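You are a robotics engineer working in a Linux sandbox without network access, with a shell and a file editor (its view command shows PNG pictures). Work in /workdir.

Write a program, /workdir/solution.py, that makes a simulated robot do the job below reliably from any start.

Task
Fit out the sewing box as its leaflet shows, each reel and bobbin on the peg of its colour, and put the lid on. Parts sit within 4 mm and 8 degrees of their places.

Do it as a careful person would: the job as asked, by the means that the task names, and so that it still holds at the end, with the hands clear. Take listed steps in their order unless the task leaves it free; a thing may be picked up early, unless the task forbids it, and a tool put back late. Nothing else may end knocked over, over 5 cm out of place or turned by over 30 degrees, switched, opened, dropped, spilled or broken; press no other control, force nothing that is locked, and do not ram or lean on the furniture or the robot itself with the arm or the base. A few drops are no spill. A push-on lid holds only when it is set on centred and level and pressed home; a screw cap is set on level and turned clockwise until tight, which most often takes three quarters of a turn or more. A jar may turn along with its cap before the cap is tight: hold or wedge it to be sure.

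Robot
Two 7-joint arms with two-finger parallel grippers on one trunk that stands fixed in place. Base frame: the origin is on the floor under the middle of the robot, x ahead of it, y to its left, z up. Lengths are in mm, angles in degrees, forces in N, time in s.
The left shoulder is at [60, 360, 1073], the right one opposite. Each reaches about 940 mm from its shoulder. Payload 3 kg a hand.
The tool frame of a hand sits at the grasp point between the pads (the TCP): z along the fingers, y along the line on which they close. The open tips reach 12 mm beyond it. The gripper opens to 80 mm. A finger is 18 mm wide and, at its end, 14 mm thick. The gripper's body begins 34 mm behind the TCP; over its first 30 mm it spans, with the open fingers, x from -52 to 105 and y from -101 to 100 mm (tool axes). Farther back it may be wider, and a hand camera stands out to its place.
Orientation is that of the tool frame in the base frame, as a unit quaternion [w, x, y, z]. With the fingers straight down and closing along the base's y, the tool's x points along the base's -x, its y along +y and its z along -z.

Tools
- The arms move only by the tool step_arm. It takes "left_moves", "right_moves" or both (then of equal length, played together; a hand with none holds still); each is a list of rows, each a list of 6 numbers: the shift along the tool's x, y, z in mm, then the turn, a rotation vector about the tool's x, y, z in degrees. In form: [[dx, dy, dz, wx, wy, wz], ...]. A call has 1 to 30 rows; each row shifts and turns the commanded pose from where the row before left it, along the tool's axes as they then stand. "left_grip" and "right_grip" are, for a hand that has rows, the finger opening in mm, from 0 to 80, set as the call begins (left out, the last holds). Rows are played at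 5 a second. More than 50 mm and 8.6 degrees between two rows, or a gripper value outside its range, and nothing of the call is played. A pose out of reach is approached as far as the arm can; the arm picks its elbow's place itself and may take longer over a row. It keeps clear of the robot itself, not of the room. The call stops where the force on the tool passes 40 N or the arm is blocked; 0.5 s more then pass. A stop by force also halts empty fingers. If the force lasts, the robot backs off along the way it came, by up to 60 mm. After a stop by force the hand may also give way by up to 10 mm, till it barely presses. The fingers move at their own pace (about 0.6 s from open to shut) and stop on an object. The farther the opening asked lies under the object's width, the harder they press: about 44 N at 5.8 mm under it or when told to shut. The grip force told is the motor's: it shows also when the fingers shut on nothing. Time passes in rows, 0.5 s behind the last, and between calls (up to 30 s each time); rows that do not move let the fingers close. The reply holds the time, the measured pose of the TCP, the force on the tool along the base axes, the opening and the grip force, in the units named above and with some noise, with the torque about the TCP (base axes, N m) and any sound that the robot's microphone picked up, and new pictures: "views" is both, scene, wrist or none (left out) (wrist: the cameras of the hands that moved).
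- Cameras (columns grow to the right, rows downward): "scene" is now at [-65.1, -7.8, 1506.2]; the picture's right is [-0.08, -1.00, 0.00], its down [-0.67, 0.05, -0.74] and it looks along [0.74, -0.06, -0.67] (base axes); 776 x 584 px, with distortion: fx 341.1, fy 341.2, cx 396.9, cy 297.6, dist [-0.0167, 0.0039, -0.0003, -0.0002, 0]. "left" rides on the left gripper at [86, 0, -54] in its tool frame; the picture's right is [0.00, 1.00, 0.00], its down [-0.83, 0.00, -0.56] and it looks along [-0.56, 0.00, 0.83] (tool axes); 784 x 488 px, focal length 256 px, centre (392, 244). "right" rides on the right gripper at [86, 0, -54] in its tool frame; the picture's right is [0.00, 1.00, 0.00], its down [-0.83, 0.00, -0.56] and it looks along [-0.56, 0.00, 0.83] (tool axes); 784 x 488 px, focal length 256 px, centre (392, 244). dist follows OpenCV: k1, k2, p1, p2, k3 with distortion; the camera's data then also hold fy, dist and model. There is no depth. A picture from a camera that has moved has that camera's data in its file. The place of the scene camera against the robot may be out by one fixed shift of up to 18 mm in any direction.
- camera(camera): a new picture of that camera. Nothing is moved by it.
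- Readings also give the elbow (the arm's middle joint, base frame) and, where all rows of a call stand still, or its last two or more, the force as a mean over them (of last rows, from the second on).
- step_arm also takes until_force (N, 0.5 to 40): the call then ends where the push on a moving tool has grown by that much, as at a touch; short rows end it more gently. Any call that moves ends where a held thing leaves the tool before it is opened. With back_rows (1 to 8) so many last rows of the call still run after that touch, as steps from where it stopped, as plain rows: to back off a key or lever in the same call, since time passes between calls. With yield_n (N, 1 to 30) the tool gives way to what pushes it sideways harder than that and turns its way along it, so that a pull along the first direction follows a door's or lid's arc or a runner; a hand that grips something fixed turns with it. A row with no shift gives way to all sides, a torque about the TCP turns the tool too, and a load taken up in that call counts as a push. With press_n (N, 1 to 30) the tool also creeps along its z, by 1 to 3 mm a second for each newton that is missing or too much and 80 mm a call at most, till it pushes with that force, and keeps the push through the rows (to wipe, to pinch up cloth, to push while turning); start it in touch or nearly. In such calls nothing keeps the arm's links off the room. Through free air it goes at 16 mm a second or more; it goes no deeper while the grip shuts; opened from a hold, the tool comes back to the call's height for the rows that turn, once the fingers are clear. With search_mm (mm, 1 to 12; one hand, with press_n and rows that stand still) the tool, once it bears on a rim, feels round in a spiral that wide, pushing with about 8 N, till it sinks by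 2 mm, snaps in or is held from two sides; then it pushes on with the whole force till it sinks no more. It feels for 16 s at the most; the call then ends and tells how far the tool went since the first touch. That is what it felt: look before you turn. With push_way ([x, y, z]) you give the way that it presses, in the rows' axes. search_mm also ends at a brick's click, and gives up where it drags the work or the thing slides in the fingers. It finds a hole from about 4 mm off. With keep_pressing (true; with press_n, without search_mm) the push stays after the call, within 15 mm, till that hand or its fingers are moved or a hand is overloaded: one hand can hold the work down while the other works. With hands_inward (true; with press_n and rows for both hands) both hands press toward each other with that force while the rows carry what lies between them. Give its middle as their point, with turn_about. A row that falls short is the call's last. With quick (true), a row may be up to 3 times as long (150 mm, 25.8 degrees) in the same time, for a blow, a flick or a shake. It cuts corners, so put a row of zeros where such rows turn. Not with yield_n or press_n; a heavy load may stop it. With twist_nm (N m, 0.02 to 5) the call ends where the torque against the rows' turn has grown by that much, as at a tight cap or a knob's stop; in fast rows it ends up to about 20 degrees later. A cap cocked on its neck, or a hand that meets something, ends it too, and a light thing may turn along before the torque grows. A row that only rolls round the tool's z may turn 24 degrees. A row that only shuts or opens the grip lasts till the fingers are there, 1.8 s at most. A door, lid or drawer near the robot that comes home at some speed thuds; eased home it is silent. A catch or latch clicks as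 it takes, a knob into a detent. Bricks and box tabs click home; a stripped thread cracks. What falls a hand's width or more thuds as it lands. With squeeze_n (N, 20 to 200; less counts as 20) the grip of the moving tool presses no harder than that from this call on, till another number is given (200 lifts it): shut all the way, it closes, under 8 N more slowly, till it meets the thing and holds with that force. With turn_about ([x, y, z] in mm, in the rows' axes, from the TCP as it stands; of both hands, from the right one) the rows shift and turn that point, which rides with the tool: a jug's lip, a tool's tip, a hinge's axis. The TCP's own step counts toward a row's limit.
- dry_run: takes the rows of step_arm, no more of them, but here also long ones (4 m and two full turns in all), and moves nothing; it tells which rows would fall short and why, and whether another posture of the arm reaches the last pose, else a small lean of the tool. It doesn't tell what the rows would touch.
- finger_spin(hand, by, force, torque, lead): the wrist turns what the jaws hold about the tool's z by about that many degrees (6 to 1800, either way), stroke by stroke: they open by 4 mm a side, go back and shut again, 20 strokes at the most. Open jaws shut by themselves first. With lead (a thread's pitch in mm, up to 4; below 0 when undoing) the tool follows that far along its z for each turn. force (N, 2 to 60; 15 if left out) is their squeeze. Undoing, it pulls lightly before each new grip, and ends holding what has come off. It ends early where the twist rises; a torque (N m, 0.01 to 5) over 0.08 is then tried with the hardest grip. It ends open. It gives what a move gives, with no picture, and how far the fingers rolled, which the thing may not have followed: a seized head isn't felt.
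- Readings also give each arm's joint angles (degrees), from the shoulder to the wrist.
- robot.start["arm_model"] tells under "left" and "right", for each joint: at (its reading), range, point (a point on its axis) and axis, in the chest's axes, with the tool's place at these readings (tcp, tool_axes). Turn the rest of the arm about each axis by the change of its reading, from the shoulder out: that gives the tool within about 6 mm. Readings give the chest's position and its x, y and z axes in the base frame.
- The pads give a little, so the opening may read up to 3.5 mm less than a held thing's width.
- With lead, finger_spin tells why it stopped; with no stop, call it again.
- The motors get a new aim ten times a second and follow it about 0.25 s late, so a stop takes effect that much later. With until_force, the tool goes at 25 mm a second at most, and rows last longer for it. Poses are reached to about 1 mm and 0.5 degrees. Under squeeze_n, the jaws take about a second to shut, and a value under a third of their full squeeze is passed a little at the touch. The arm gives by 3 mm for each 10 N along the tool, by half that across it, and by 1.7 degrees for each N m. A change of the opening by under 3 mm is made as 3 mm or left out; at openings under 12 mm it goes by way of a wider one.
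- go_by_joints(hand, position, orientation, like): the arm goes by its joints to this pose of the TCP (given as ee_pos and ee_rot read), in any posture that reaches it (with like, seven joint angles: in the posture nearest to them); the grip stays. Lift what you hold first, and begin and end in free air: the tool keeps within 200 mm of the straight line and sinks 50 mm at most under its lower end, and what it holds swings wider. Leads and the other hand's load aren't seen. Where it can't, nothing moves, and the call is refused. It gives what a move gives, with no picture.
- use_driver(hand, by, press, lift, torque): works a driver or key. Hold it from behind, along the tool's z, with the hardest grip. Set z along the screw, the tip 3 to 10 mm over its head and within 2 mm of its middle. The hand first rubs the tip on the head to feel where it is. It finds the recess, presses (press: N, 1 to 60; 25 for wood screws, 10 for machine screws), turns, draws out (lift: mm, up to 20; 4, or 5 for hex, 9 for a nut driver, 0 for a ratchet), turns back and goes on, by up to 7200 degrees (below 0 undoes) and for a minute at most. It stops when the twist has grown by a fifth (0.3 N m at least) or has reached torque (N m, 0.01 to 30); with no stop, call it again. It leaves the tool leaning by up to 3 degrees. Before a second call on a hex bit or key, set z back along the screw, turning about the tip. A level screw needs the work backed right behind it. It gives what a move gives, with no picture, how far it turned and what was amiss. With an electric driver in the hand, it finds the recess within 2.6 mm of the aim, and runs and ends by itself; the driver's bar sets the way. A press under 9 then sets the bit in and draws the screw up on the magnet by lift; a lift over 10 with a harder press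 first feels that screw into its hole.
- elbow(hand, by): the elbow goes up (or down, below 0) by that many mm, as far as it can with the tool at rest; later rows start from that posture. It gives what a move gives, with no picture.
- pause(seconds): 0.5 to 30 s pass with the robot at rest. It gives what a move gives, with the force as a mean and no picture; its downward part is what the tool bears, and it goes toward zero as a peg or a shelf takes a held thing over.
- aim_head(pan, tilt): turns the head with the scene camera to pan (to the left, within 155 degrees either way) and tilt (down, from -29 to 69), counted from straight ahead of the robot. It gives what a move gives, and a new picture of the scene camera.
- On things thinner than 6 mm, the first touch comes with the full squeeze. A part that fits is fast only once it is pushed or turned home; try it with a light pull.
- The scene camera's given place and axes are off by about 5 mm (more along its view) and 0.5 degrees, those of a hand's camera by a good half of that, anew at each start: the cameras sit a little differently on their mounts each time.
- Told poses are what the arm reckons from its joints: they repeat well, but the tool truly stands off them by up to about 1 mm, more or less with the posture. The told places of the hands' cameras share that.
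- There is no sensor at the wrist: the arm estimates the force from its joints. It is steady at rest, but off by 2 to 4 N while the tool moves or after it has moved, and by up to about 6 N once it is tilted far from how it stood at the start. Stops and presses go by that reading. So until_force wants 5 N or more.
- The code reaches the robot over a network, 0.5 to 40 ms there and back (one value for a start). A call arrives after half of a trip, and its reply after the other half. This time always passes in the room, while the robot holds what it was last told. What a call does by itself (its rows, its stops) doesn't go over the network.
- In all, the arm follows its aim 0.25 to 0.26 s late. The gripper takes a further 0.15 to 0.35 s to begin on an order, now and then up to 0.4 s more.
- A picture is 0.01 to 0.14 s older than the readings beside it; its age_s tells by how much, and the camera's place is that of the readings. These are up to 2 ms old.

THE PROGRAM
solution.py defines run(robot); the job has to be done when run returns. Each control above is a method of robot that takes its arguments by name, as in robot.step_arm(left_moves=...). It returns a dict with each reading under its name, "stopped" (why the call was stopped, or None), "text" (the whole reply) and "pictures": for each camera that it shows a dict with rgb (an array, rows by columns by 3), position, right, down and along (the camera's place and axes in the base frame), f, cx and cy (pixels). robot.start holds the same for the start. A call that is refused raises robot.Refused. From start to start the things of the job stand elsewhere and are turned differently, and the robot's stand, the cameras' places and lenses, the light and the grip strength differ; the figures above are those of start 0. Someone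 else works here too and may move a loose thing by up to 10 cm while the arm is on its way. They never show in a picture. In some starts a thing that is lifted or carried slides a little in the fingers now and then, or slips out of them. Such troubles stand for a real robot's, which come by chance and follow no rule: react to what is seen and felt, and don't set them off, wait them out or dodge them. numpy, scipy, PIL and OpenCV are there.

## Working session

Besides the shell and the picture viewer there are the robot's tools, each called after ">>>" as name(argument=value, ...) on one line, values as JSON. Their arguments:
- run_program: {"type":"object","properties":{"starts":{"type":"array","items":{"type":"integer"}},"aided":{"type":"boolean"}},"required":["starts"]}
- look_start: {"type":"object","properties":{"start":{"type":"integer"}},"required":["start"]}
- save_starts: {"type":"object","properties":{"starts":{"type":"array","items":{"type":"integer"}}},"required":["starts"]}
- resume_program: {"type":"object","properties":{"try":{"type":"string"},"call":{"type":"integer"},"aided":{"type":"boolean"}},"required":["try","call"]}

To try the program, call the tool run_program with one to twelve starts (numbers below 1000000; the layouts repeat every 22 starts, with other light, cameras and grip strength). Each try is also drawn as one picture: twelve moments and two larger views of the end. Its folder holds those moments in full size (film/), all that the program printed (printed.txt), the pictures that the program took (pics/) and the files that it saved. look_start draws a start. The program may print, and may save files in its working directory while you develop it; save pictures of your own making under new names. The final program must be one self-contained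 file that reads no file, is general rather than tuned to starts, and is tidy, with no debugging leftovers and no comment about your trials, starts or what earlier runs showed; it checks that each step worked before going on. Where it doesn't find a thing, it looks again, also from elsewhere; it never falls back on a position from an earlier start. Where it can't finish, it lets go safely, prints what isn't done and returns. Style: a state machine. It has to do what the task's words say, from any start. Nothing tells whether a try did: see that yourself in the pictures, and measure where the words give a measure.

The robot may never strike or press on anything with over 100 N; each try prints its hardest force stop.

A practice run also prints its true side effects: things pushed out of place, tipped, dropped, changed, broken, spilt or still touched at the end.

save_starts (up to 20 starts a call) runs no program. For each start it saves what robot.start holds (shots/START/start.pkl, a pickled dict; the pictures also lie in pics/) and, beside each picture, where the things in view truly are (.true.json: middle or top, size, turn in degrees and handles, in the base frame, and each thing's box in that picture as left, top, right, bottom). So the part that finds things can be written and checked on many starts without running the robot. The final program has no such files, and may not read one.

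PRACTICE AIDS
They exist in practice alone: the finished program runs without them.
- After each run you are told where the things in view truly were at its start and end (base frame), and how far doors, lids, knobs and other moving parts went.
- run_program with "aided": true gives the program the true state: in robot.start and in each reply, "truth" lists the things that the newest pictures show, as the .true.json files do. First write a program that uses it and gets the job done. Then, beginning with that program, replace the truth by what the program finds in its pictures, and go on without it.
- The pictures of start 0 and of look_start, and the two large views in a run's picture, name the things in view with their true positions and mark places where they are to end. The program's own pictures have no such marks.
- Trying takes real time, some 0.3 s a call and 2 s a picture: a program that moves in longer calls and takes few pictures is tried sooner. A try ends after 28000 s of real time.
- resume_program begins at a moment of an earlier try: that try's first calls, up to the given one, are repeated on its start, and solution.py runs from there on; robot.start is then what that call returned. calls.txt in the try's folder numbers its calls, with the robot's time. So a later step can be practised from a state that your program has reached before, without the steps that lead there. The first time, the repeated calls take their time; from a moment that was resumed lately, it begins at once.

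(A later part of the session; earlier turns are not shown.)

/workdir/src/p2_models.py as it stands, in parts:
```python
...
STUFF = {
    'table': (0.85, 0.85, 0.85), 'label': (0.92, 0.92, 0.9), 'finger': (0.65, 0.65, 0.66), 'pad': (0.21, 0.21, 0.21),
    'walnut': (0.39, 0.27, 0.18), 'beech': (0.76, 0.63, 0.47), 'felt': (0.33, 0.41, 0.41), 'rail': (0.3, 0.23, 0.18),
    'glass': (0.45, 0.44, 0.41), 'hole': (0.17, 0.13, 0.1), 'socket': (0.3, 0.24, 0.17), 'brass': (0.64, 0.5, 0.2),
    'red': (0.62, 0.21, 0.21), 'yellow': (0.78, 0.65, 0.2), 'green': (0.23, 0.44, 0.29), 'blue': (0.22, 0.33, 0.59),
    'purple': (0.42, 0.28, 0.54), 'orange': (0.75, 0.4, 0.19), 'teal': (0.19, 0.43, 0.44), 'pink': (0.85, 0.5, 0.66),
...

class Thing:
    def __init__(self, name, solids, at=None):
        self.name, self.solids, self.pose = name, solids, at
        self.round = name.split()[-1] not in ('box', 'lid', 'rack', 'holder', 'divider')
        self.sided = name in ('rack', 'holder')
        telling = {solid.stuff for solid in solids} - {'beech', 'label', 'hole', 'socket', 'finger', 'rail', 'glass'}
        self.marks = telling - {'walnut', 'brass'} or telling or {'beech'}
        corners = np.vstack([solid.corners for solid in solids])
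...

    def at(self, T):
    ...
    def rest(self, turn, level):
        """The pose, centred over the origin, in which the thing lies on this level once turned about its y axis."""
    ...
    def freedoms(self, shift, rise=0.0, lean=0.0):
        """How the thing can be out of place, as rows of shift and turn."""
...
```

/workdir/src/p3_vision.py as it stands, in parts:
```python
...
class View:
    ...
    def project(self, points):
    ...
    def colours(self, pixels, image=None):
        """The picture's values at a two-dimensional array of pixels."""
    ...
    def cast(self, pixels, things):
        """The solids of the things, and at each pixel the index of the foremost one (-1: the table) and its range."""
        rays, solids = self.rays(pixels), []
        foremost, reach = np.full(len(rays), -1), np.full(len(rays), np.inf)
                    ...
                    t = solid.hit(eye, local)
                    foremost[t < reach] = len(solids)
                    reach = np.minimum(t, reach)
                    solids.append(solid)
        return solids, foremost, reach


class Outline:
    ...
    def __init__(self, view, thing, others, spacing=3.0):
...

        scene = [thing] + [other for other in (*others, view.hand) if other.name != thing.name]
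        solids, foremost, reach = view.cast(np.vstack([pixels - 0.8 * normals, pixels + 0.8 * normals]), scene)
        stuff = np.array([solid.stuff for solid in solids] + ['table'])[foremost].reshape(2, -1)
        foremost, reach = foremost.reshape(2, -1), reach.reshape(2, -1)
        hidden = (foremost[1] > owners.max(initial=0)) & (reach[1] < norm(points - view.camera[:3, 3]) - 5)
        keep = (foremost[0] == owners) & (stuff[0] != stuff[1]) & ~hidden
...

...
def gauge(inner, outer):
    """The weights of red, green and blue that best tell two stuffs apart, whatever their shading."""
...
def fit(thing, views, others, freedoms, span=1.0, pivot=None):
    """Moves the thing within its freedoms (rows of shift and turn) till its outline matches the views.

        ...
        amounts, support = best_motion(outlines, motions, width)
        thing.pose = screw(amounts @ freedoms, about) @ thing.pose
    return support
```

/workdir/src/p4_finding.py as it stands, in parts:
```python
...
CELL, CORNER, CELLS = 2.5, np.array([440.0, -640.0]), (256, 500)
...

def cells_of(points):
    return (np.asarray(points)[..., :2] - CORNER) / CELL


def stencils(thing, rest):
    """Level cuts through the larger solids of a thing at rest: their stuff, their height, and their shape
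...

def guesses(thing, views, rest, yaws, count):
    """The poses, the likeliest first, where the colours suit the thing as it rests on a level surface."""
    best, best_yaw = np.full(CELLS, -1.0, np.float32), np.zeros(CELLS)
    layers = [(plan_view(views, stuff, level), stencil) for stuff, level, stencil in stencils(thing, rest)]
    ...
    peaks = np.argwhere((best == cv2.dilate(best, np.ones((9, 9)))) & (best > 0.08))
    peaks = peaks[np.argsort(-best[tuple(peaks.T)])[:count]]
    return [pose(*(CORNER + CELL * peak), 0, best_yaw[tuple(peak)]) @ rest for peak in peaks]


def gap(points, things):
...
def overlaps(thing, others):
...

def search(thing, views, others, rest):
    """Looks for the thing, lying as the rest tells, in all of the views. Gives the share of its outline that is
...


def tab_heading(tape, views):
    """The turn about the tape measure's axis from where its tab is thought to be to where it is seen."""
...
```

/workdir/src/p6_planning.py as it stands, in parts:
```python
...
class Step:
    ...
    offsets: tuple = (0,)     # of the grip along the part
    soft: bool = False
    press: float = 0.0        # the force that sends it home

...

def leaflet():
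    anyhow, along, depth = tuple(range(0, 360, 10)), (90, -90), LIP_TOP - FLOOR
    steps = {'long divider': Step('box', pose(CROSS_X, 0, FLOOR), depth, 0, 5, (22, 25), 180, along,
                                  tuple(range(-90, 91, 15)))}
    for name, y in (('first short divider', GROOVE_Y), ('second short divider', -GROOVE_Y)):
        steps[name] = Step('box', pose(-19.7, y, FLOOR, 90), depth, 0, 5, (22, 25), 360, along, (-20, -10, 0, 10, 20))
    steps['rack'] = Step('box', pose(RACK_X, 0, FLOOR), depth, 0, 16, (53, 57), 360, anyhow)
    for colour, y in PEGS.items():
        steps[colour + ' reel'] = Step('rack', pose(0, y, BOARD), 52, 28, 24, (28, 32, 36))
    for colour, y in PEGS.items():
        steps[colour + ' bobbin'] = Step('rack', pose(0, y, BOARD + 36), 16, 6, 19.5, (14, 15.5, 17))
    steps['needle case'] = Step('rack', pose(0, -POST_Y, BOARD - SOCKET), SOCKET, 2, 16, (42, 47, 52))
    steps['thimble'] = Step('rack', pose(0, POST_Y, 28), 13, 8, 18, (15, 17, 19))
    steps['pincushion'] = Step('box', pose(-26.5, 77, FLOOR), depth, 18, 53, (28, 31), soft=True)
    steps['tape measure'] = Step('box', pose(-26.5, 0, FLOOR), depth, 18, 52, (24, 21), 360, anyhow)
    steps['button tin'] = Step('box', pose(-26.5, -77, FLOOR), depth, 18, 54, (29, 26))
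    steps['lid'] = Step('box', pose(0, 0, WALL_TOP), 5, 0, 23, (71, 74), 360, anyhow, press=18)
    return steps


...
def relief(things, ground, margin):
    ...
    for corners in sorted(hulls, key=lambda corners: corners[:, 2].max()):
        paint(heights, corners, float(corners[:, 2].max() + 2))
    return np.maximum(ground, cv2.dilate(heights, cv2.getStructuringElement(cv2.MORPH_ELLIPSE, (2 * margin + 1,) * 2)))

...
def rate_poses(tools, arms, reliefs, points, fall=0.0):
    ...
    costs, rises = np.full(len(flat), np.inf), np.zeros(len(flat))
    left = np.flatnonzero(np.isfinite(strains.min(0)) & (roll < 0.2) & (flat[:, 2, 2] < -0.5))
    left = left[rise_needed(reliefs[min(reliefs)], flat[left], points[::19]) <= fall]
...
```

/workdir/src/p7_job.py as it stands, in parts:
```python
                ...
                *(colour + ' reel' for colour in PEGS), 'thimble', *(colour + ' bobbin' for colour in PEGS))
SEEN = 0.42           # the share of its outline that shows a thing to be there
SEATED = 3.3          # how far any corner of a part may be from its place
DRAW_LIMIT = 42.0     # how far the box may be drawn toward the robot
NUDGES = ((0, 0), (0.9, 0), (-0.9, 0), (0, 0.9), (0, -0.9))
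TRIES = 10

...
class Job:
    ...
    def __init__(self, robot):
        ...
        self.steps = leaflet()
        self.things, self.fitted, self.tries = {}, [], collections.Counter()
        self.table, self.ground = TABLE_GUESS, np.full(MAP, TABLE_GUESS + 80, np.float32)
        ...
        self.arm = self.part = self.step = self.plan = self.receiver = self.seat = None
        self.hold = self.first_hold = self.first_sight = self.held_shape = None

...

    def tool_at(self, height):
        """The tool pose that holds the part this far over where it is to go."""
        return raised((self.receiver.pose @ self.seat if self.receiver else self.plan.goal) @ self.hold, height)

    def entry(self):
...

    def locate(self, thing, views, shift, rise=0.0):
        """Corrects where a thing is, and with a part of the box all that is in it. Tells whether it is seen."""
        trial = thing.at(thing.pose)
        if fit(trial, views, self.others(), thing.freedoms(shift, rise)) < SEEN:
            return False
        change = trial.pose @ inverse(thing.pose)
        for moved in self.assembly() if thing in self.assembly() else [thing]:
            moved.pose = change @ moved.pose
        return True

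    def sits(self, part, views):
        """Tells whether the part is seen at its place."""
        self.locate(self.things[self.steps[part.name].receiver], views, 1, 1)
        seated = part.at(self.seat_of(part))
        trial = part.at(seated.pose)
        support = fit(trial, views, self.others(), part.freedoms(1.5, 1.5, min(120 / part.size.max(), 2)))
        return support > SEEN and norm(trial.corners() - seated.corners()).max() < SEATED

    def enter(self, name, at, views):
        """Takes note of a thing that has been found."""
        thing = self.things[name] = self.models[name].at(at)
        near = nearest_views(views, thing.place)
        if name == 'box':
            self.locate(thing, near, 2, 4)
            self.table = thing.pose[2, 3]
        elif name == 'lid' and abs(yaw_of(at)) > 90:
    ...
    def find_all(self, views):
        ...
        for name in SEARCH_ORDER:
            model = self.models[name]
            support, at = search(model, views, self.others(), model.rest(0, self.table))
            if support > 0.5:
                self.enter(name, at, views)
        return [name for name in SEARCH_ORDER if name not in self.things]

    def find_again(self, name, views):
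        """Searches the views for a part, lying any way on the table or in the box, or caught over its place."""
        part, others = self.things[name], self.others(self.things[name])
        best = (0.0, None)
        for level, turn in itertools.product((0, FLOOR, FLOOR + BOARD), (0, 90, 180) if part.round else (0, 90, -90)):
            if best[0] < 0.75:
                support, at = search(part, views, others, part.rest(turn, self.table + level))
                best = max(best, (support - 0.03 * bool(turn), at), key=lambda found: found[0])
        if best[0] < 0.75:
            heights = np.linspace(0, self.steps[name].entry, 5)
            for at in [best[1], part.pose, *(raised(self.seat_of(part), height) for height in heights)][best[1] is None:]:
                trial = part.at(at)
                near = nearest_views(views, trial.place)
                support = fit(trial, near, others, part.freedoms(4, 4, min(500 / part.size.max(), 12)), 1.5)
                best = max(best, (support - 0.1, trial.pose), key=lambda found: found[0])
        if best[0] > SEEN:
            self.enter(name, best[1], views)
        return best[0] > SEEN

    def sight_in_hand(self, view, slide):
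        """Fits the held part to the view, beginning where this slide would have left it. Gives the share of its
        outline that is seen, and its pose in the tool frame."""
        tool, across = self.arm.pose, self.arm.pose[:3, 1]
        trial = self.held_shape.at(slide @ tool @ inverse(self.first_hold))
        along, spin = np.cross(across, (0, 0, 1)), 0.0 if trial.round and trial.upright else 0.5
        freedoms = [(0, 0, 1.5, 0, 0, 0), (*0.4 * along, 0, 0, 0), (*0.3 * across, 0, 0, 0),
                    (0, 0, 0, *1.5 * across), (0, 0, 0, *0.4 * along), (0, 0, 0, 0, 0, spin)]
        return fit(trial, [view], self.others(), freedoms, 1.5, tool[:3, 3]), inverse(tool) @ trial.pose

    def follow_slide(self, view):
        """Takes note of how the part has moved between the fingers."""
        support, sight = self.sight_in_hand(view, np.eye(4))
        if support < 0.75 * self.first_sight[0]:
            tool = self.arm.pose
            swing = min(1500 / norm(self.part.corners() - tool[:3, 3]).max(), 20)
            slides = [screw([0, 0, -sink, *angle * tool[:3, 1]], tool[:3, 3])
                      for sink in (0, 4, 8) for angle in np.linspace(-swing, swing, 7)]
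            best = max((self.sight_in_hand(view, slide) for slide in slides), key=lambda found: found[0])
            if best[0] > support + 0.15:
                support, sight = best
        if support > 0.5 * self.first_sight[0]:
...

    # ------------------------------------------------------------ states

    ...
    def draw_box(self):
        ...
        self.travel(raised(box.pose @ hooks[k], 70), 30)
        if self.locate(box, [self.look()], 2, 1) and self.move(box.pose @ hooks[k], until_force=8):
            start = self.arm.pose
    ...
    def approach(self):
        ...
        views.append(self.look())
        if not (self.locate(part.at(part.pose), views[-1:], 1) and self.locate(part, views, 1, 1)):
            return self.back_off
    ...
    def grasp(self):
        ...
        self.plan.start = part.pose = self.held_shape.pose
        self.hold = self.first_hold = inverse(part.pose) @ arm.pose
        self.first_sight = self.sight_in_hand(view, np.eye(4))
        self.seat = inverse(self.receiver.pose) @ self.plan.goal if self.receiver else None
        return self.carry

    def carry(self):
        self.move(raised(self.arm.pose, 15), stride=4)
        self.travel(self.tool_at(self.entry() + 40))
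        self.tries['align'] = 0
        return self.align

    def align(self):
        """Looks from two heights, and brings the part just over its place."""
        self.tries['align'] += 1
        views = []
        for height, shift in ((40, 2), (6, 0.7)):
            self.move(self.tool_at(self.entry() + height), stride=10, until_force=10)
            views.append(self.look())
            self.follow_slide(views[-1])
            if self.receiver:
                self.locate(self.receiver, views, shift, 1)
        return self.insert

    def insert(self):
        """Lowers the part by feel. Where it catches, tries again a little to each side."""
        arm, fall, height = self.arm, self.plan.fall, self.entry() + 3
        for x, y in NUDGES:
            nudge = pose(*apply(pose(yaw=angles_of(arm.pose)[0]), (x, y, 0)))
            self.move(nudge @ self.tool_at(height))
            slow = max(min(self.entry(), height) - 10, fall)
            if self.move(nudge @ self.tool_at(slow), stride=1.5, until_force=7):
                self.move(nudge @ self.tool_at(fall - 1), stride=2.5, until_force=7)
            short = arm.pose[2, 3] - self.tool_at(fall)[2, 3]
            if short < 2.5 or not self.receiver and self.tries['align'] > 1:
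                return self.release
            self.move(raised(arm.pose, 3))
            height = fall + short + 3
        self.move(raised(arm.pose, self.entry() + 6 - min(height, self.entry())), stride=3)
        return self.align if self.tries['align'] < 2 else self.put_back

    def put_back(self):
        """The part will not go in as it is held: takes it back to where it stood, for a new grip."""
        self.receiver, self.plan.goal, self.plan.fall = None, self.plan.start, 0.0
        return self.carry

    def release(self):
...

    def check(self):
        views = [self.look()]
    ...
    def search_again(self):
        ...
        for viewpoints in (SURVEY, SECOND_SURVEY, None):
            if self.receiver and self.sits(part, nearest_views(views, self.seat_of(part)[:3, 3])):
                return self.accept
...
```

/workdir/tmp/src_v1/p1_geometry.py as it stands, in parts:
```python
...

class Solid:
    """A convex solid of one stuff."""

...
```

View /workdir/tmp/a.png

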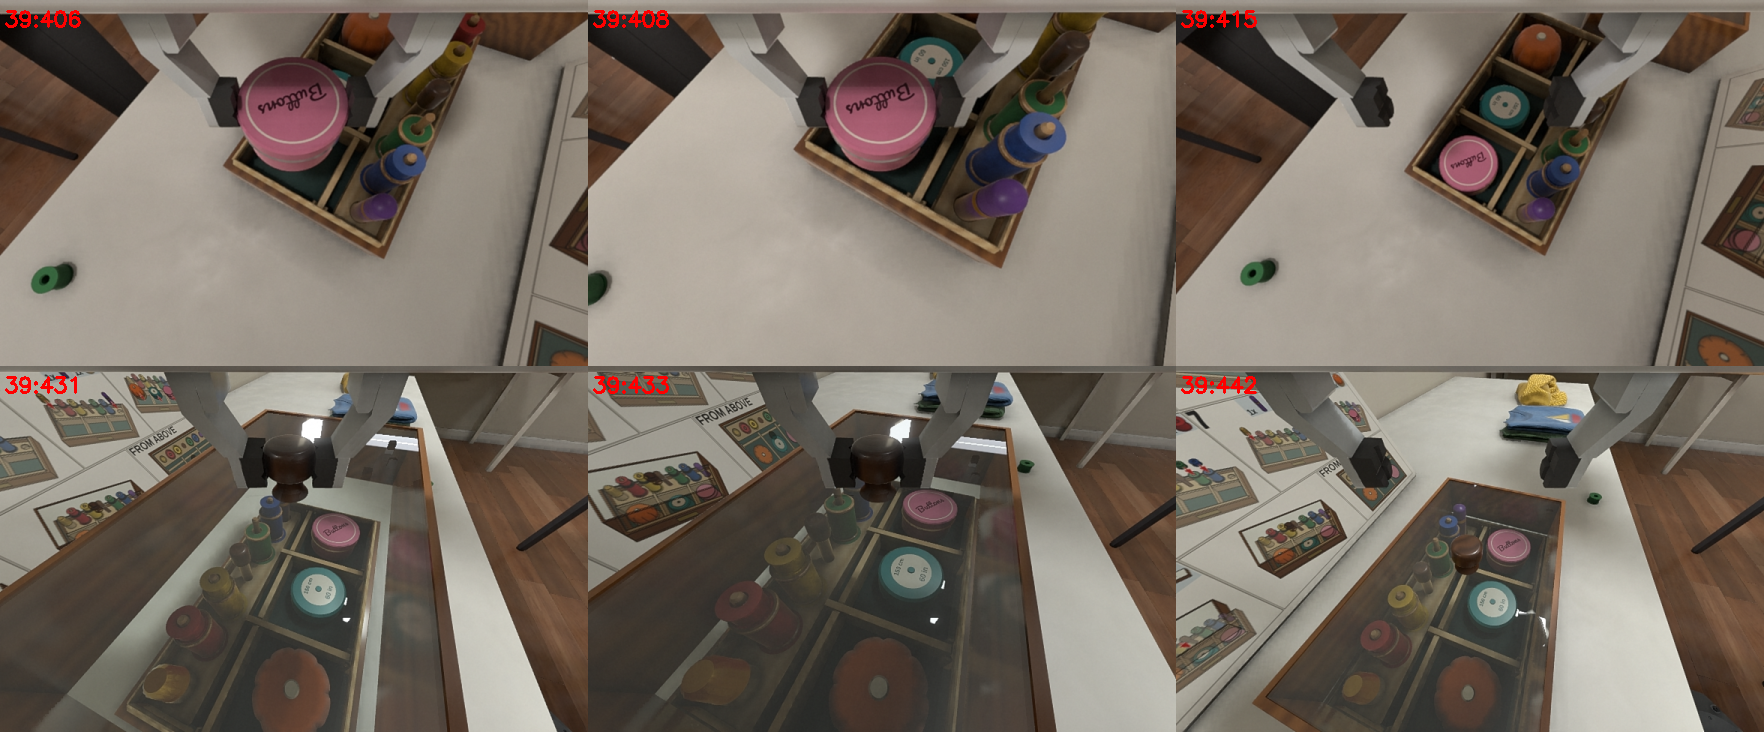

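```bash
cd /workdir/tmp; cp -r ../src src_v2; cat ed.py; python - <<'E'
from ed import sub
# ---- models
sub('p2_models.py',"""        self.sided = name in ('rack', 'holder')
""","""        self.sided = name in ('rack', 'holder')
        self.turns = (0, 90, 180) if self.round else {'rack': (0, 104, -104), 'lid': (0,)}.get(name, (0, 90))
""",
"""class Thing:
    def __init__""","""class Thing:
    \"\"\"Solids at a pose. The turns about its y axis are those at which it can lie on a level surface.\"\"\"

    def __init__""")
# ---- vision
sub('p3_vision.py','''        """The solids of the things, and at each pixel the index of the foremost one (-1: the table) and its range."""
        rays, solids = self.rays(pixels), []''','''        """At each pixel the stuff of the foremost solid of the things, its number (-1: the table) and its range."""
        rays, stuff = self.rays(pixels), []''',
"""                    foremost[t < reach] = len(solids)
                    reach = np.minimum(t, reach)
                    solids.append(solid)
        return solids, foremost, reach
""","""                    foremost[t < reach] = len(stuff)
                    reach = np.minimum(t, reach)
                    stuff.append(solid.stuff)
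        return np.array([*stuff, 'table'])[foremost], foremost, reach

    def beside(self, thing, others):
        return [other for other in (self.hand, *others) if other.name != thing.name]
""",
"""        scene = [thing] + [other for other in (*others, view.hand) if other.name != thing.name]
        solids, foremost, reach = view.cast(np.vstack([pixels - 0.8 * normals, pixels + 0.8 * normals]), scene)
        stuff = np.array([solid.stuff for solid in solids] + ['table'])[foremost].reshape(2, -1)
        foremost, reach = foremost.reshape(2, -1), reach.reshape(2, -1)
""","""        sides = view.cast(np.vstack([pixels - 0.8 * normals, pixels + 0.8 * normals]), [thing, *view.beside(thing, others)])
        stuff, foremost, reach = (side.reshape(2, -1) for side in sides)
""",
"""        thing.pose = screw(amounts @ freedoms, about) @ thing.pose
    return support
""","""        thing.pose = screw(amounts @ freedoms, about) @ thing.pose
    return support


def presence(thing, views, others, rivals=()):
    \"\"\"Of the pixels that would differ with the rivals in the thing's stead, the share that shows the thing.\"\"\"
    votes = []
    for view in views:
        corners = view.project(thing.corners())
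        low, high = np.clip([corners.min(0), corners.max(0)], 0, view.size - 1)
        pixels = np.stack(np.meshgrid(*np.linspace(low, high, 44).T), -1).reshape(-1, 2)
        own, rival = (view.cast(pixels, [*scene, *view.beside(thing, others)])[0] for scene in ([thing], rivals))
        differ = (own != rival) & (own != 'glass') & (rival != 'glass')
        votes += [gauge(a, b) @ (colour - np.add(STUFF[a], STUFF[b]) / 2) > 0
                  for colour, a, b in zip(view.colours(pixels[None])[0, differ], own[differ], rival[differ])]
    return (sum(votes) + 2) / (len(votes) + 4)
""")
# ---- finding
sub('p4_finding.py','''def guesses(thing, views, rest, yaws, count):
    """The poses, the likeliest first, where the colours suit the thing as it rests on a level surface."""
''','''def guesses(thing, views, rest):
    """The poses where the colours suit the thing as it rests on a level surface, each with how well they do."""
    on_end = thing.round and abs(rest[2, 2]) > 0.99
    yaws = [0] if on_end else np.arange(0, 360 if thing.sided else 180, min(600 / thing.size.max(), 15))
''',
"""    peaks = peaks[np.argsort(-best[tuple(peaks.T)])[:count]]
    return [pose(*(CORNER + CELL * peak), 0, best_yaw[tuple(peak)]) @ rest for peak in peaks]
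""","""    peaks = peaks[np.argsort(-best[tuple(peaks.T)])[:30]]
    return [(best[tuple(peak)], pose(*(CORNER + CELL * peak), 0, best_yaw[tuple(peak)]) @ rest) for peak in peaks]
""",
"""def cells_of(points):
    return (np.asarray(points)[..., :2] - CORNER) / CELL


""","")
s=open('../src/p4_finding.py').read()
a=s.index('def search(');b=s.index('def tab_heading')
s=s[:a]+'''def borne(thing, others, table):
    """Tells whether the table or one of the others is just under the thing."""
    points = apply(pose(z=-2) @ thing.pose, thing.skin)
    lowest = points[:, 2].min()
    return lowest < table + 2 or gap(points[points[:, 2] < lowest + 3], others) < 1


def right_way_round(thing, views, others):
    """Of the poses in which the thing takes up the same room, the one that the views bear out."""
    best = thing
    for axis in thing.pose[:3, :3].T:
        rival = thing.at(screw([0, 0, 0, *180 * axis], thing.place) @ thing.pose)
        if not thing.upright or rival.upright and not thing.round:
            fit(rival, views, others, rival.freedoms(0.7))
            if presence(rival, views, others, [best]) > 0.55:
                best = rival
    return best.pose


def search(thing, views, others, table, levels=(0,), turns=(0,)):
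    """Looks in all of the views for the thing, lying at one of these turns on one of these levels over the table.

    Gives how well it is seen at the best place, from 0 to 1, and its pose there.
    """
    rests = [thing.rest(turn, table + level) for level in levels for turn in turns]
    hunches = sorted((guess for rest in rests for guess in guesses(thing, views, rest)), key=lambda guess: -guess[0])
    trials = (thing.at(at) for _, at in hunches)
    best = (0.0, thing)
    for count, trial in enumerate(t for t in trials if not overlaps(t, others) and borne(t, others, table)):
        if count >= len(turns) * (3 if best[0] > 0.7 else 10):
            break
        near = nearest_views(views, trial.place)
        score = (fit(trial, near, others, trial.freedoms(5)) + presence(trial, near, others)) / 2 - 0.03 * (not trial.upright)
        if score > best[0] and not overlaps(trial, others):
            best = (score, trial)
    score, trial = best
    return score, right_way_round(trial, nearest_views(views, trial.place), others) if score else None


'''+s[b:]
open('../src/p4_finding.py','w').write(s)
E
cat det.py
```

```text
def sub(path, *pairs):
    p='/workdir/src/'+path; s=open(p).read()
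    for a,b in zip(pairs[::2],pairs[1::2]):
        assert s.count(a)>=1, (path, a[:70])
        s=s.replace(a,b)
    open(p,'w').write(s)
from dev import *
C=catalogue();PP=pickle.load(open('tmp/poses22.pkl','rb'));OUT={}
order=['box','lid','rack','holder','long divider','first short divider','second short divider','button tin','tape measure','pincushion','needle case']+[c+' reel' for c in PEGS]+['thimble']+[c+' bobbin' for c in PEGS]
for s in map(int,sys.argv[1:]):
    t0=time.time();V=[v for v in loadf(rec(s)) if v.tag in('s0','s1','s2','s4')];K=[];o=[];sups={}
    for n in order:
        t=Thing(n,C[n])
        if n=='long divider':
            H=K[-1];H.solids=holder_solids(False);D={m:Thing(m,C[m],H.pose@pose(x,0,4)) for m,x in SLOTS.items()};K+=D.values()
        if 'div' in n:
            t=D[n];sup=fit(t,nearest_views(V,t.place),K,sliding(1,.5));p=t.pose;K.remove(t)
        else: p,sup=search(t,V,K,[pose(z=740)])
        if p is None: o.append((n,'none'));continue
        t.pose=p;K.append(t);sups[n]=sup
        if n in PP[s] and n!='holder':
            ref=[PP[s][m] for m in PP[s] if m==n or('short' in n and 'short' in m)];r=min(ref,key=lambda r:norm(r[:3,3]-t.place))
            e=norm(r[:3,3]-t.place);a=0 if t.round else wrap(yaw_of(p)-yaw_of(r))
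            if e>3 or abs(a)>2: o.append((n,round(e,1),round(a),round(sup,2)))
    print(s,round(time.time()-t0),o,'weak',{n:round(float(x),2) for n,x in sups.items() if x<.62},flush=True)
    pickle.dump({t.name:t.pose for t in K},open(f'tmp/det{s}.pkl','wb'))
```

```bash
cd /workdir/tmp; python - <<'E'
from ed import sub
sub('p6_planning.py',
"""    soft: bool = False
""","""    lead: tuple = ()          # the way in, as shifts and turns from the seat in the receiver's axes
    soft: bool = False
""",
"""def leaflet():
    anyhow, along, depth = tuple(range(0, 360, 10)), (90, -90), LIP_TOP - FLOOR
""","""def leaflet():
    \"\"\"The steps in their order. A close fit is led in with one end low and clear, then drawn up to that wall.\"\"\"
    anyhow, along, depth = tuple(range(0, 360, 10)), (90, -90), LIP_TOP - FLOOR
    divider_lead = ((2, 0, 30), (2, 0, 24), (-0.7, 0, 24), (-0.7, 0, 7))
    rack_lead = ((-3, 2.5, 33, 1.5), (-3, 2.5, 26.5, 1.5), (0.6, -1.2, 26.5, 1.5), (0.6, -1.2, 20, 1.5), (0, 0, 16))
    lid_lead = ((3.5, 3.5, 11, -1, 1.7), (3.5, 3.5, 5.7, -1, 1.7), (-1.5, -1.5, 5.7, -1, 1.7), (-1, -1, 2))
""",
"""        steps[name] = Step('box', pose(-19.7, y, FLOOR, 90), depth, 0, 5, (22, 25), 360, along, (-20, -10, 0, 10, 20))
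""","""        steps[name] = Step('box', pose(-19.7, y, FLOOR, 90), depth, 0, 5, (22, 25), 360, along,
                           (-20, -10, 0, 10, 20), divider_lead)
""",
"(53, 57), 360, anyhow)","(53, 57), 360, anyhow, lead=rack_lead)",
"360, anyhow, press=18)","360, anyhow, lead=lid_lead, press=20)",
"depth, 18, 53,","depth, 20, 53,","depth, 18, 52,","depth, 20, 52,","depth, 18, 54,","depth, 20, 54,",
"16, 6, 19.5","16, 7.5, 19.5","SOCKET, 2, 16","SOCKET, 3.5, 16","13, 8, 18","13, 9, 18",
"float(corners[:, 2].max() + 2))","float(corners[:, 2].max() + 3.5))",
"(flat[:, 2, 2] < -0.5))","(flat[:, 2, 2] < -0.33))",
)
sub('p7_job.py',
"""SEATED = 3.3          # how far any corner of a part may be from its place
""","""SEATED = 3.3          # how far a part may be from its place
""",
"NUDGES = ((0, 0), (0.9, 0), (-0.9, 0), (0, 0.9), (0, -0.9))","NUDGES = ((0, 0), (1, 0), (-1, 0), (0, 1), (0, -1))",
"self.hold = self.first_hold = self.first_sight = self.held_shape = None","self.hold = self.sight = self.held_shape = None",
'''    def tool_at(self, height):
        """The tool pose that holds the part this far over where it is to go."""
        return raised((self.receiver.pose @ self.seat if self.receiver else self.plan.goal) @ self.hold, height)
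''','''    def tool_at(self, x, y, z, roll=0, pitch=0):
        """The tool pose that holds the part this far from where it is to go, in the receiver's axes."""
        base, seat = (self.receiver.pose, self.seat) if self.receiver else (np.eye(4), self.plan.goal)
        return base @ screw([x, y, z, roll, pitch, 0], seat[:3, 3]) @ seat @ self.hold
''',
'''    def locate(self, thing, views, shift, rise=0.0):
        """Corrects where a thing is, and with a part of the box all that is in it. Tells whether it is seen."""
        trial = thing.at(thing.pose)
        if fit(trial, views, self.others(), thing.freedoms(shift, rise)) < SEEN:
            return False
        change = trial.pose @ inverse(thing.pose)
        for moved in self.assembly() if thing in self.assembly() else [thing]:
            moved.pose = change @ moved.pose
        return True

    def sits(self, part, views):
        """Tells whether the part is seen at its place."""
        self.locate(self.things[self.steps[part.name].receiver], views, 1, 1)
        seated = part.at(self.seat_of(part))
        trial = part.at(seated.pose)
        support = fit(trial, views, self.others(), part.freedoms(1.5, 1.5, min(120 / part.size.max(), 2)))
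        return support > SEEN and norm(trial.corners() - seated.corners()).max() < SEATED
''','''    def place(self, thing, at):
        """Takes note of where a thing is, and with a part of the box of all that is in it."""
        change = at @ inverse(thing.pose)
        for moved in self.assembly() if thing in self.assembly() else [thing]:
            moved.pose = change @ moved.pose

    def locate(self, thing, views, shift, rise=0.0):
        """Corrects where a thing is, looking wider if it matches poorly. Tells whether it is seen."""
        drift = self.things['box'].pose[2, 3] - self.table if thing in self.assembly() else 0
        near, far = (thing.at(raised(thing.pose, -drift)) for _ in range(2))
        best = (fit(near, views, self.others(), thing.freedoms(shift, rise)), near)
        if best[0] < 0.65:
            best = max(best, (fit(far, views, self.others(), thing.freedoms(5, rise)) - 0.08, far), key=first)
        seen = best[0] > SEEN and presence(best[1], views, self.others()) > 0.4
        if seen:
            self.place(thing, best[1].pose)
        return seen

    def locate_box(self, thing, views):
        """Locates the box or the rack in it, however far the box has been moved. Tells whether it is seen."""
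        box = self.things['box']
        if self.locate(thing, views, 2, 1) or presence(thing, views, self.others()) > 0.6:
            return True
        score, at = search(box, views, self.others(*self.assembly()), self.table)
        if score > FOUND:
            self.place(box, at @ pose(yaw=180 * (abs(yaw_of(inverse(at) @ box.pose)) > 90)))
        return score > FOUND

    def sits(self, part, views):
        """Tells whether the part is seen at its place. The lid hides the box, but is only down if it is on."""
        step = self.steps[part.name]
        if not step.press:
            self.locate(self.things[step.receiver], views, 1, 1)
        trial = part.at(self.seat_of(part))
        seated = trial.place
        support = fit(trial, views, self.others(), part.freedoms(1.5, 1.5, min(120 / part.size.max(), 2)))
        if support < 0.35 or presence(trial, views, self.others()) < 0.58:
            return False
        if step.press:
            return apply(trial.pose, step.seat[:3, 3] * 0)[2] < self.table + step.seat[2, 3] + 1.9
        return norm(trial.place - seated) < SEATED and lean_of(trial.pose) < 6
''',
"TRIES = 10","TRIES = 10",
"SEEN = 0.42           # the share of its outline that shows a thing to be there\n","SEEN = 0.42           # the share of its outline that shows a thing to be where it is expected\nFOUND = 0.56          # how well a thing has to be seen where it is not expected\n",
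"""        thing = self.things[name] = self.models[name].at(at)
        near = nearest_views(views, thing.place)
        if name == 'box':
            self.locate(thing, near, 2, 4)
""","""        thing = self.things[name] = self.models[name].at(at)
        near = nearest_views(views, thing.place)
        if name == 'box':
            fit(thing, near, [], thing.freedoms(2, 4))
""",
"""            model = self.models[name]
            support, at = search(model, views, self.others(), model.rest(0, self.table))
            if support > 0.5:
""","""            score, at = search(self.models[name], views, self.others(), self.table)
            if score > FOUND:
""")
s=open('../src/p7_job.py').read()
s=s.replace("apply(trial.pose, step.seat[:3, 3] * 0)[2] <","trial.pose[2, 3] <")
a=s.index('    def find_again(');b=s.index('    # ------------------------------------------------------------ states')
s=s[:a]+'''    def find_again(self, name, views):
        """Searches the views for a part, lying any way on the table or in the box, or caught over its place."""
        part, others = self.things[name], self.others(self.things[name])
        best = search(part, views, others, self.table, turns=part.turns)
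        if best[0] < 0.75:
            best = max(best, search(part, views, others, self.table, LEVELS, part.turns), key=first)
        if best[0] < 0.75:
            caught = [raised(self.seat_of(part), height) for height in np.linspace(0, self.steps[name].entry, 5)]
            for at in [at for at in (best[1], part.pose, *caught) if at is not None]:
                trial = part.at(at)
                near = nearest_views(views, trial.place)
                support = fit(trial, near, others, part.freedoms(4, 4, min(500 / part.size.max(), 12)), 1.5)
                best = max(best, ((support + presence(trial, near, others)) / 2 - 0.08, trial.pose), key=first)
        if best[0] > FOUND:
            self.enter(name, best[1], views)
        return best[0] > FOUND

    def sight_in_hand(self, view, start, scale=1.0):
        """Fits the held part to the view, beginning at this pose. Gives the share of its outline that is seen,
        and its pose in the tool frame."""
        tool, across, trial = self.arm.pose, self.arm.pose[:3, 1], self.held_shape.at(start)
        along, spin = np.cross(across, (0, 0, 1)), 0.0 if trial.round and trial.upright else 0.5
        freedoms = np.array([(0, 0, 1.5, 0, 0, 0), (*0.4 * along, 0, 0, 0), (*0.3 * across, 0, 0, 0),
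                             (0, 0, 0, *1.5 * across), (0, 0, 0, *0.4 * along), (0, 0, 0, 0, 0, spin)])
        return fit(trial, [view], self.others(), scale * freedoms, 1.5, tool[:3, 3]), inverse(tool) @ trial.pose

    def follow_slide(self, view):
        """Takes note of how the part has moved between the fingers, if it clearly has."""
        tool, (support, before) = self.arm.pose, self.sight
        unmoved = self.sight_in_hand(view, tool @ before, 0.05)[0]
        if unmoved < 0.85 * support:
            swing = min(1500 / norm(self.part.corners() - tool[:3, 3]).max(), 20)
            slides = [screw([0, 0, -sink, *angle * tool[:3, 1]], tool[:3, 3])
                      for sink in (0, 4, 8) for angle in np.linspace(-swing, swing, 7)]
            best = max((self.sight_in_hand(view, slide @ tool @ before) for slide in slides), key=first)
            if best[0] > max(unmoved + 0.15, 0.6 * support):
                self.hold, self.sight = self.hold @ before @ inverse(best[1]), best
                self.mind_part()

'''+s[b:]
a=s.index('    def carry(');b=s.index('    def check(')
s=s[:a]+'''    def carry(self):
        self.move(raised(self.arm.pose, 15), stride=4)
        self.travel(self.tool_at(0, 0, self.entry() + 40))
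        self.tries['insert'] = 0
        return self.align

    def align(self):
        """Looks from two heights, and brings the part just over its place."""
        self.move(self.tool_at(0, 0, self.entry() + 40), stride=10, until_force=10)
        views = [self.look()]
        self.follow_slide(views[0])
        if self.receiver and not self.locate_box(self.receiver, views):
            return self.put_back
        if norm((self.tool_at(0, 0, 0) - self.arm.pose)[:2, 3]) > 15:
            return self.carry
        self.move(self.tool_at(0, 0, self.entry() + 8), stride=10, until_force=10)
        views.append(self.look())
        self.follow_slide(views[1])
        if self.receiver and not self.step.press:
            self.locate(self.receiver, views, 0.7, 1)
        return self.insert

    def insert(self):
        """Lowers the part by feel. Where it catches, aims again, each time a little to another side."""
        arm, entry, fall = self.arm, self.entry(), self.plan.fall
        nudge = pose(*apply(pose(yaw=angles_of(arm.pose)[0]), (*NUDGES[self.tries['insert']], 0)))
        lead = self.receiver and self.step.lead or ((0, 0, entry + 3), (0, 0, max(entry - 10, fall)))
        way = [nudge @ self.tool_at(*mark) for mark in (*lead, (0, 0, fall))]
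        self.move(way[0])
        if self.move(*way[1:-1], stride=1.3, until_force=8):
            self.move(way[-1], stride=2.5, until_force=8)
        self.tries['insert'] += 1
        if arm.pose[2, 3] < way[-1][2, 3] + 2.5 or not self.receiver and self.tries['insert'] > 2:
            return self.release
        self.move(raised(arm.pose, way[0][2, 3] + 5 - arm.pose[2, 3]), stride=3)
        return self.align if self.tries['insert'] < len(NUDGES) else self.put_back

    def put_back(self):
        """The part will not go in as it is held: takes it back to where it stood, for a new grip."""
        self.receiver, self.plan.goal, self.plan.fall = None, self.plan.start, 0.0
        return self.carry

    def release(self):
        arm = self.arm
        if self.receiver and self.step.press:
            self.move(raised(arm.pose, -9), stride=1.2, until_force=self.step.press)
            self.move(raised(arm.pose, 0.5))
        self.part.pose = self.tool_at(0, 0, 0) @ inverse(self.hold)
        self.hold = None
        arm.grip(self.plan.opening)
        self.move(raised(arm.pose, 30), stride=5)
        self.move(raised(arm.pose, 45), opening=80)
        return self.check

'''+s[b:]
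s=s.replace("""        if not (self.locate(part.at(part.pose), views[-1:], 1) and self.locate(part, views, 1, 1)):""","""        if presence(part, views[1:], self.others()) < 0.4 or not self.locate(part, views, 1, 1):""")
s=s.replace("""        self.hold = self.first_hold = inverse(part.pose) @ arm.pose
        self.first_sight = self.sight_in_hand(view, np.eye(4))
""","""        self.hold, self.sight = inverse(part.pose) @ arm.pose, self.sight_in_hand(view, part.pose)
        self.lifted.add(part.name)
""")
s=s.replace("self.things, self.fitted, self.tries = {}, [], collections.Counter()","self.things, self.fitted, self.lifted, self.tries = {}, [], set(), collections.Counter()")
s=s.replace("if self.receiver and self.sits(part, nearest_views(views, self.seat_of(part)[:3, 3])):","if self.receiver and part.name in self.lifted and self.sits(part, nearest_views(views, self.seat_of(part)[:3, 3])):")
s=s.replace("        if self.locate(box, [self.look()], 2, 1) and self.move(box.pose @ hooks[k], until_force=8):","        view = self.look()\n        if not self.locate(box, [view], 2, 1):\n            self.locate_box(box, [view])\n        elif self.move(box.pose @ hooks[k], until_force=8):")
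s=s.replace("DRAW_LIMIT = 42.0","LEVELS = (FLOOR, FLOOR + BOARD, WALL_TOP, LIP_TOP)\nDRAW_LIMIT = 42.0")
open('../src/p7_job.py','w').write(s)
sub('p1_geometry.py','''class Solid:
''','''def first(pair):
    return pair[0]


class Solid:
''')
sub('p4_finding.py',"key=lambda guess: -guess[0])","key=first)[::-1]")
E
cat > det2.py <<'E'
from dev import *
class R:
    start=pickle.load(open('/workdir/shots/0/start.pkl','rb'))
S0=sol.search;SC={}
def s2(t,*a,**k):
    r=S0(t,*a,**k);SC[t.name]=r[0];return r
sol.search=s2
for s in map(int,sys.argv[1:]):
    t0=time.time();V=[v for v in loadf(rec(s)) if v.tag in('s0','s1','s2','s4')];job=Job(R());miss=job.find_all(V)
    P=pickle.load(open(f'/workdir/tmp/det{s}.pkl','rb'));o=[]
    for n,t in job.things.items():
        e=norm(P[n][:3,3]-t.pose[:3,3]);a=0 if t.round else wrap(yaw_of(P[n])-yaw_of(t.pose))
        if n=='lid': a=wrap(2*a)/2
        if e>2 or abs(a)>1.5: o.append((n,round(e,1),round(a)))
    print(s,round(time.time()-t0),miss,o,{n:round(float(x),2) for n,x in SC.items() if x<.75},flush=True)
E
./build.sh; export OMP_NUM_THREADS=1 OPENBLAS_NUM_THREADS=1; python det2.py $(seq 0 10) > d1.log & python det2.py $(seq 11 21) > d2.log; wait; cat d1.log d2.log
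```

```text
0 15 [] [('box', np.float64(2.7), 0), ('lid', np.float64(3.6), 0), ('button tin', np.float64(2.7), 0), ('tape measure', np.float64(2.3), 0), ('pincushion', np.float64(2.9), 0), ('needle case', np.float64(2.2), 0), ('red reel', np.float64(2.3), 0), ('yellow reel', np.float64(2.1), 0), ('green reel', np.float64(2.0), 0), ('blue reel', np.float64(2.0), 0), ('thimble', np.float64(2.2), 0), ('red bobbin', np.float64(2.1), 0), ('blue bobbin', np.float64(2.0), 0)] {'blue reel': 0.72}
1 15 [] [('box', np.float64(2.5), 0), ('lid', np.float64(3.6), 0), ('button tin', np.float64(3.6), 0), ('tape measure', np.float64(2.2), 0), ('pincushion', np.float64(3.1), 0), ('needle case', np.float64(2.3), 0), ('red reel', np.float64(2.1), 0), ('yellow reel', np.float64(2.1), 0), ('green reel', np.float64(2.2), 0), ('blue reel', np.float64(2.2), 0), ('thimble', np.float64(2.2), 0), ('red bobbin', np.float64(2.2), 0), ('yellow bobbin', np.float64(2.1), 0), ('green bobbin', np.float64(2.3), 0), ('blue bobbin', np.float64(2.1), 0)] {'blue reel': 0.72}
2 15 [] [('lid', np.float64(2.5), 0)] {}
3 15 [] [('lid', np.float64(2.5), 0), ('button tin', np.float64(2.2), 0)] {}
4 15 [] [] {}
5 15 [] [('box', np.float64(3.1), 0), ('lid', np.float64(2.9), 0), ('button tin', np.float64(3.1), 0), ('tape measure', np.float64(3.0), 0), ('pincushion', np.float64(3.1), 0), ('needle case', np.float64(2.7), 0), ('red reel', np.float64(2.6), 0), ('yellow reel', np.float64(2.4), 0), ('green reel', np.float64(2.5), 0), ('blue reel', np.float64(3.0), 0), ('thimble', np.float64(2.9), 0), ('red bobbin', np.float64(2.4), 0), ('yellow bobbin', np.float64(2.4), 0), ('green bobbin', np.float64(2.7), 0), ('blue bobbin', np.float64(2.5), 0)] {'blue reel': 0.72}
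6 15 [] [('box', np.float64(2.1), 0), ('lid', np.float64(3.0), 0), ('button tin', np.float64(2.9), 0), ('tape measure', np.float64(2.0), 0), ('pincushion', np.float64(2.6), 0), ('needle case', np.float64(2.1), 0)] {'blue reel': 0.7}
7 14 [] [('box', np.float64(2.2), 0), ('lid', np.float64(3.2), 0), ('button tin', np.float64(3.0), 0), ('pincushion', np.float64(2.2), 0), ('yellow reel', np.float64(2.1), 0), ('green bobbin', np.float64(2.0), 0)] {}
8 14 [] [] {}
9 14 [] [] {}
10 15 [] [] {}
11 15 [] [('lid', np.float64(2.4), 0)] {'blue reel': 0.75}
12 15 [] [('lid', np.float64(2.1), 0)] {}
13 15 [] [('box', np.float64(2.6), 0), ('lid', np.float64(3.5), 0), ('button tin', np.float64(3.3), 0), ('tape measure', np.float64(2.2), 0), ('pincushion', np.float64(2.6), 0), ('needle case', np.float64(2.1), 0), ('red reel', np.float64(2.1), 0), ('green reel', np.float64(2.5), 0), ('blue reel', np.float64(2.1), 0), ('thimble', np.float64(2.2), 0), ('red bobbin', np.float64(2.1), 0), ('yellow bobbin', np.float64(2.0), 0), ('green bobbin', np.float64(2.2), 0), ('blue bobbin', np.float64(2.1), 0)] {}
14 15 [] [] {}
15 15 [] [] {}
16 15 [] [('lid', np.float64(2.4), 0), ('button tin', np.float64(2.5), 0), ('needle case', np.float64(2.0), 0)] {}
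17 15 [] [] {}
18 15 [] [('second short divider', np.float64(2.0), 0)] {'needle case': 0.64}
19 15 [] [] {}
20 15 [] [('box', np.float64(2.1), 0), ('lid', np.float64(3.3), 0), ('button tin', np.float64(2.3), 0), ('tape measure', np.float64(2.1), 0), ('pincushion', np.float64(2.4), 0)] {'needle case': 0.71, 'blue reel': 0.64}
21 14 [] [] {}
```

```bash
cd /workdir/runs; for d in 015_* 016_*; do echo -n "$d "; grep -m1 "fit box" $d/log.txt | sed 's/.*sup/sup/' | cut -c1-40 | tr '\n' ' '; grep "fit box" $d/log.txt | sed -n 2,14p | sed 's/.*at \[//; s/\].*//' | awk '{printf "%.1f ", $3}'; echo; done
```

```text
015_start24 sup 0.89 at [804.45  -9.55 741.  ] d [-0 740.8 740.5 740.7 740.5 740.6 740.5 740.5 740.4 741.5 741.4 742.0 741.6 740.3 
015_start26 sup 0.92 at [805.58 -10.28 740.61] d [-0 740.5 740.1 740.1 740.0 740.3 739.9 739.7 740.0 740.0 739.8 740.2 740.1 740.2 
015_start27 sup 0.85 at [804.44  -9.16 741.38] d [-1 740.4 740.5 741.0 740.8 740.9 740.8 740.8 741.2 740.4 740.6 740.5 740.3 740.3 
015_start28 sup 0.90 at [805.22 -10.04 740.61] d [-0 740.4 740.1 740.8 740.6 740.8 740.5 740.3 740.5 740.3 740.5 740.3 740.1 740.2 
016_start25 sup 0.70 at [805.25 -10.64 742.63] d [-0 742.1 741.9 740.1 740.1 740.1 740.1 740.1 740.3 740.6 740.6 740.6 740.6 740.3 
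016_start31 sup 0.83 at [804.62  -9.42 740.17] d [-0 739.5 739.4 740.5 740.5 740.3 740.4 740.2 740.1 740.2 740.2 740.4 739.7 739.8 
016_start37 sup 0.87 at [ 805.96 -110.73  740.35] d  740.8 740.7 740.8 740.8 740.6 740.2 740.2 741.0 740.5 740.3 740.5 740.6 740.4 
016_start38 sup 0.81 at [805.6   -9.08 741.97] d [-0 741.1 740.7 740.9 740.9 740.6 740.5 740.5 740.2 740.6 740.9 740.6 740.9 740.4 
016_start39 sup 0.88 at [805.05  -9.66 740.84] d [-0 740.7 740.8 740.7 740.3 740.4 740.2 740.2 740.3 740.5 740.3 740.4 740.7 740.7 
016_start40 sup 0.70 at [805.82  -9.8  741.69] d [-1 741.4 741.5 739.8 740.0 739.6 739.2 739.2 739.3 739.7 739.8 739.6 739.7 739.9 
016_start41 sup 0.90 at [805.01  -9.98 740.84] d [-0 740.5 740.1 741.0 741.0 740.9 740.9 740.6 740.9 740.6 740.6 740.6 740.1 740.3 
016_start42 sup 0.93 at [805.3   -9.92 740.75] d [-0 740.5 740.4 740.6 740.5 740.8 740.2 740.2 740.3 740.5 740.6 740.3 740.3 740.5 
016_start43 sup 0.91 at [804.96 -10.31 741.69] d [-1 741.4 741.1 740.7 740.5 740.6 740.4 740.4 740.5 740.2 740.4 740.5 740.5 742.1 
016_start44 sup 0.91 at [805.26  -8.73 741.39] d [-1 740.9 740.8 741.4 741.1 741.6 740.5 740.2 740.6 740.6 740.5 740.7 740.7 740.7 
016_start45 sup 0.91 at [805.02  -9.68 740.86] d [-0 740.6 740.5 741.2 741.1 741.2 740.9 741.0 740.8 741.3 741.6 741.1 741.1 740.1 
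016_start51 sup 0.83 at [804.7  -10.49 741.04] d [-0 741.0 740.9 740.4 740.4 740.0 740.1 740.2 740.2 740.1 
```

```bash
cd /workdir/tmp; cat > ik.py <<'E'
from dev import *
from scipy.optimize import least_squares
S=pickle.load(open('/workdir/shots/0/start.pkl','rb'))
def fk(side,q,pts=False):
    m=S['arm_model'][side];T=np.eye(4);P=[]
    for a,p,ax,x in zip(m['at'],m['point'],m['axis'],q):
        P.append(apply(T,p)+(0,0,1073));T=T@screw([0,0,0,*(np.array(ax)*(x-a))],np.array(p))
    E=np.eye(4);E[:3,:3]=np.array(m['tool_axes']).T;E[:3,3]=m['tcp']
    T=pose(z=1073)@T@E
    return (T,P) if pts else T
def ik(side,T,n=12):
    R=np.array(S['arm_model'][side]['range']);rng=np.random.default_rng(0);out=[]
    for k in range(n):
        q0=np.clip(np.array(POSTURE)+rng.normal(0,50,7)*(k>0),R[:,0]+1,R[:,1]-1)
        def f(q):
            E=inverse(T)@fk(side,q);return np.r_[E[:3,3],3*rotation_of(E),0.01*(q-POSTURE)]
        r=least_squares(f,q0,bounds=R.T)
        if norm(r.fun[:6])<1: out.append((norm(r.x-POSTURE),r.x,np.minimum(r.x-R[:,0],R[:,1]-r.x).min()))
    return sorted(out,key=first)
if __name__=='__main__':
  for side,sg in(('left',1),('right',-1)):
    print(S['arm_model'][side]['range'][-1])
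    for hd in(-45,-70,-90):
        for roll in(90,-90):
            T=pose(620,0,1000,hd*sg)@screw([0,0,0,0,90,0])@pose(yaw=roll);o=ik(side,T,6)
            print(side,hd,roll,'camera side',T[:3,0].round(1),*(((o[0][1].round(),round(o[0][2]),'elbow',fk(side,o[0][1],1)[1][3].round())) if o else ['none']))
E
python ik.py
```

```text
[-209.0, 119.0]
left -45 90 camera side [ 0.7  0.7 -0. ] [ -8.  21.  38. 127. 159.  52.  90.] 5 elbow [ 241.  334. 1343.]
left -45 -90 camera side [-0.7 -0.7 -0. ] [ 20.  17.   9. 127. 160.  55. -81.] 4 elbow [ 216.  289. 1351.]
left -70 90 camera side [ 0.9  0.3 -0. ] [-11.  26.  36. 121. 120.  57. 113.] 6 elbow [ 263.  352. 1329.]
left -70 -90 camera side [-0.9 -0.3 -0. ] [  6.  22.  17. 122. 123.  62. -64.] 41 elbow [ 249.  317. 1336.]
left -90 90 camera side [ 1.  0. -0.] none
left -90 -90 camera side [-1. -0. -0.] [ -7.  31.  28. 112.  95.  69. -53.] 62 elbow [ 288.  351. 1306.]
[-209.0, 119.0]
right -45 90 camera side [-0.7  0.7 -0. ] [ 20.  17.   9. 127. 160.  55. -81.] 4 elbow [ 216. -289. 1351.]
right -45 -90 camera side [ 0.7 -0.7 -0. ] [ -8.  21.  38. 127. 158.  52.  90.] 6 elbow [ 241. -334. 1343.]
right -70 90 camera side [-0.9  0.3 -0. ] [  6.  22.  17. 122. 123.  62. -64.] 41 elbow [ 249. -317. 1336.]
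right -70 -90 camera side [ 0.9 -0.3 -0. ] [-11.  26.  36. 121. 120.  57. 113.] 6 elbow [ 263. -352. 1329.]
right -90 90 camera side [-1.  0. -0.] [ -7.  31.  28. 112.  95.  69. -53.] 62 elbow [ 288. -351. 1306.]
right -90 -90 camera side [ 1. -0. -0.] none
```

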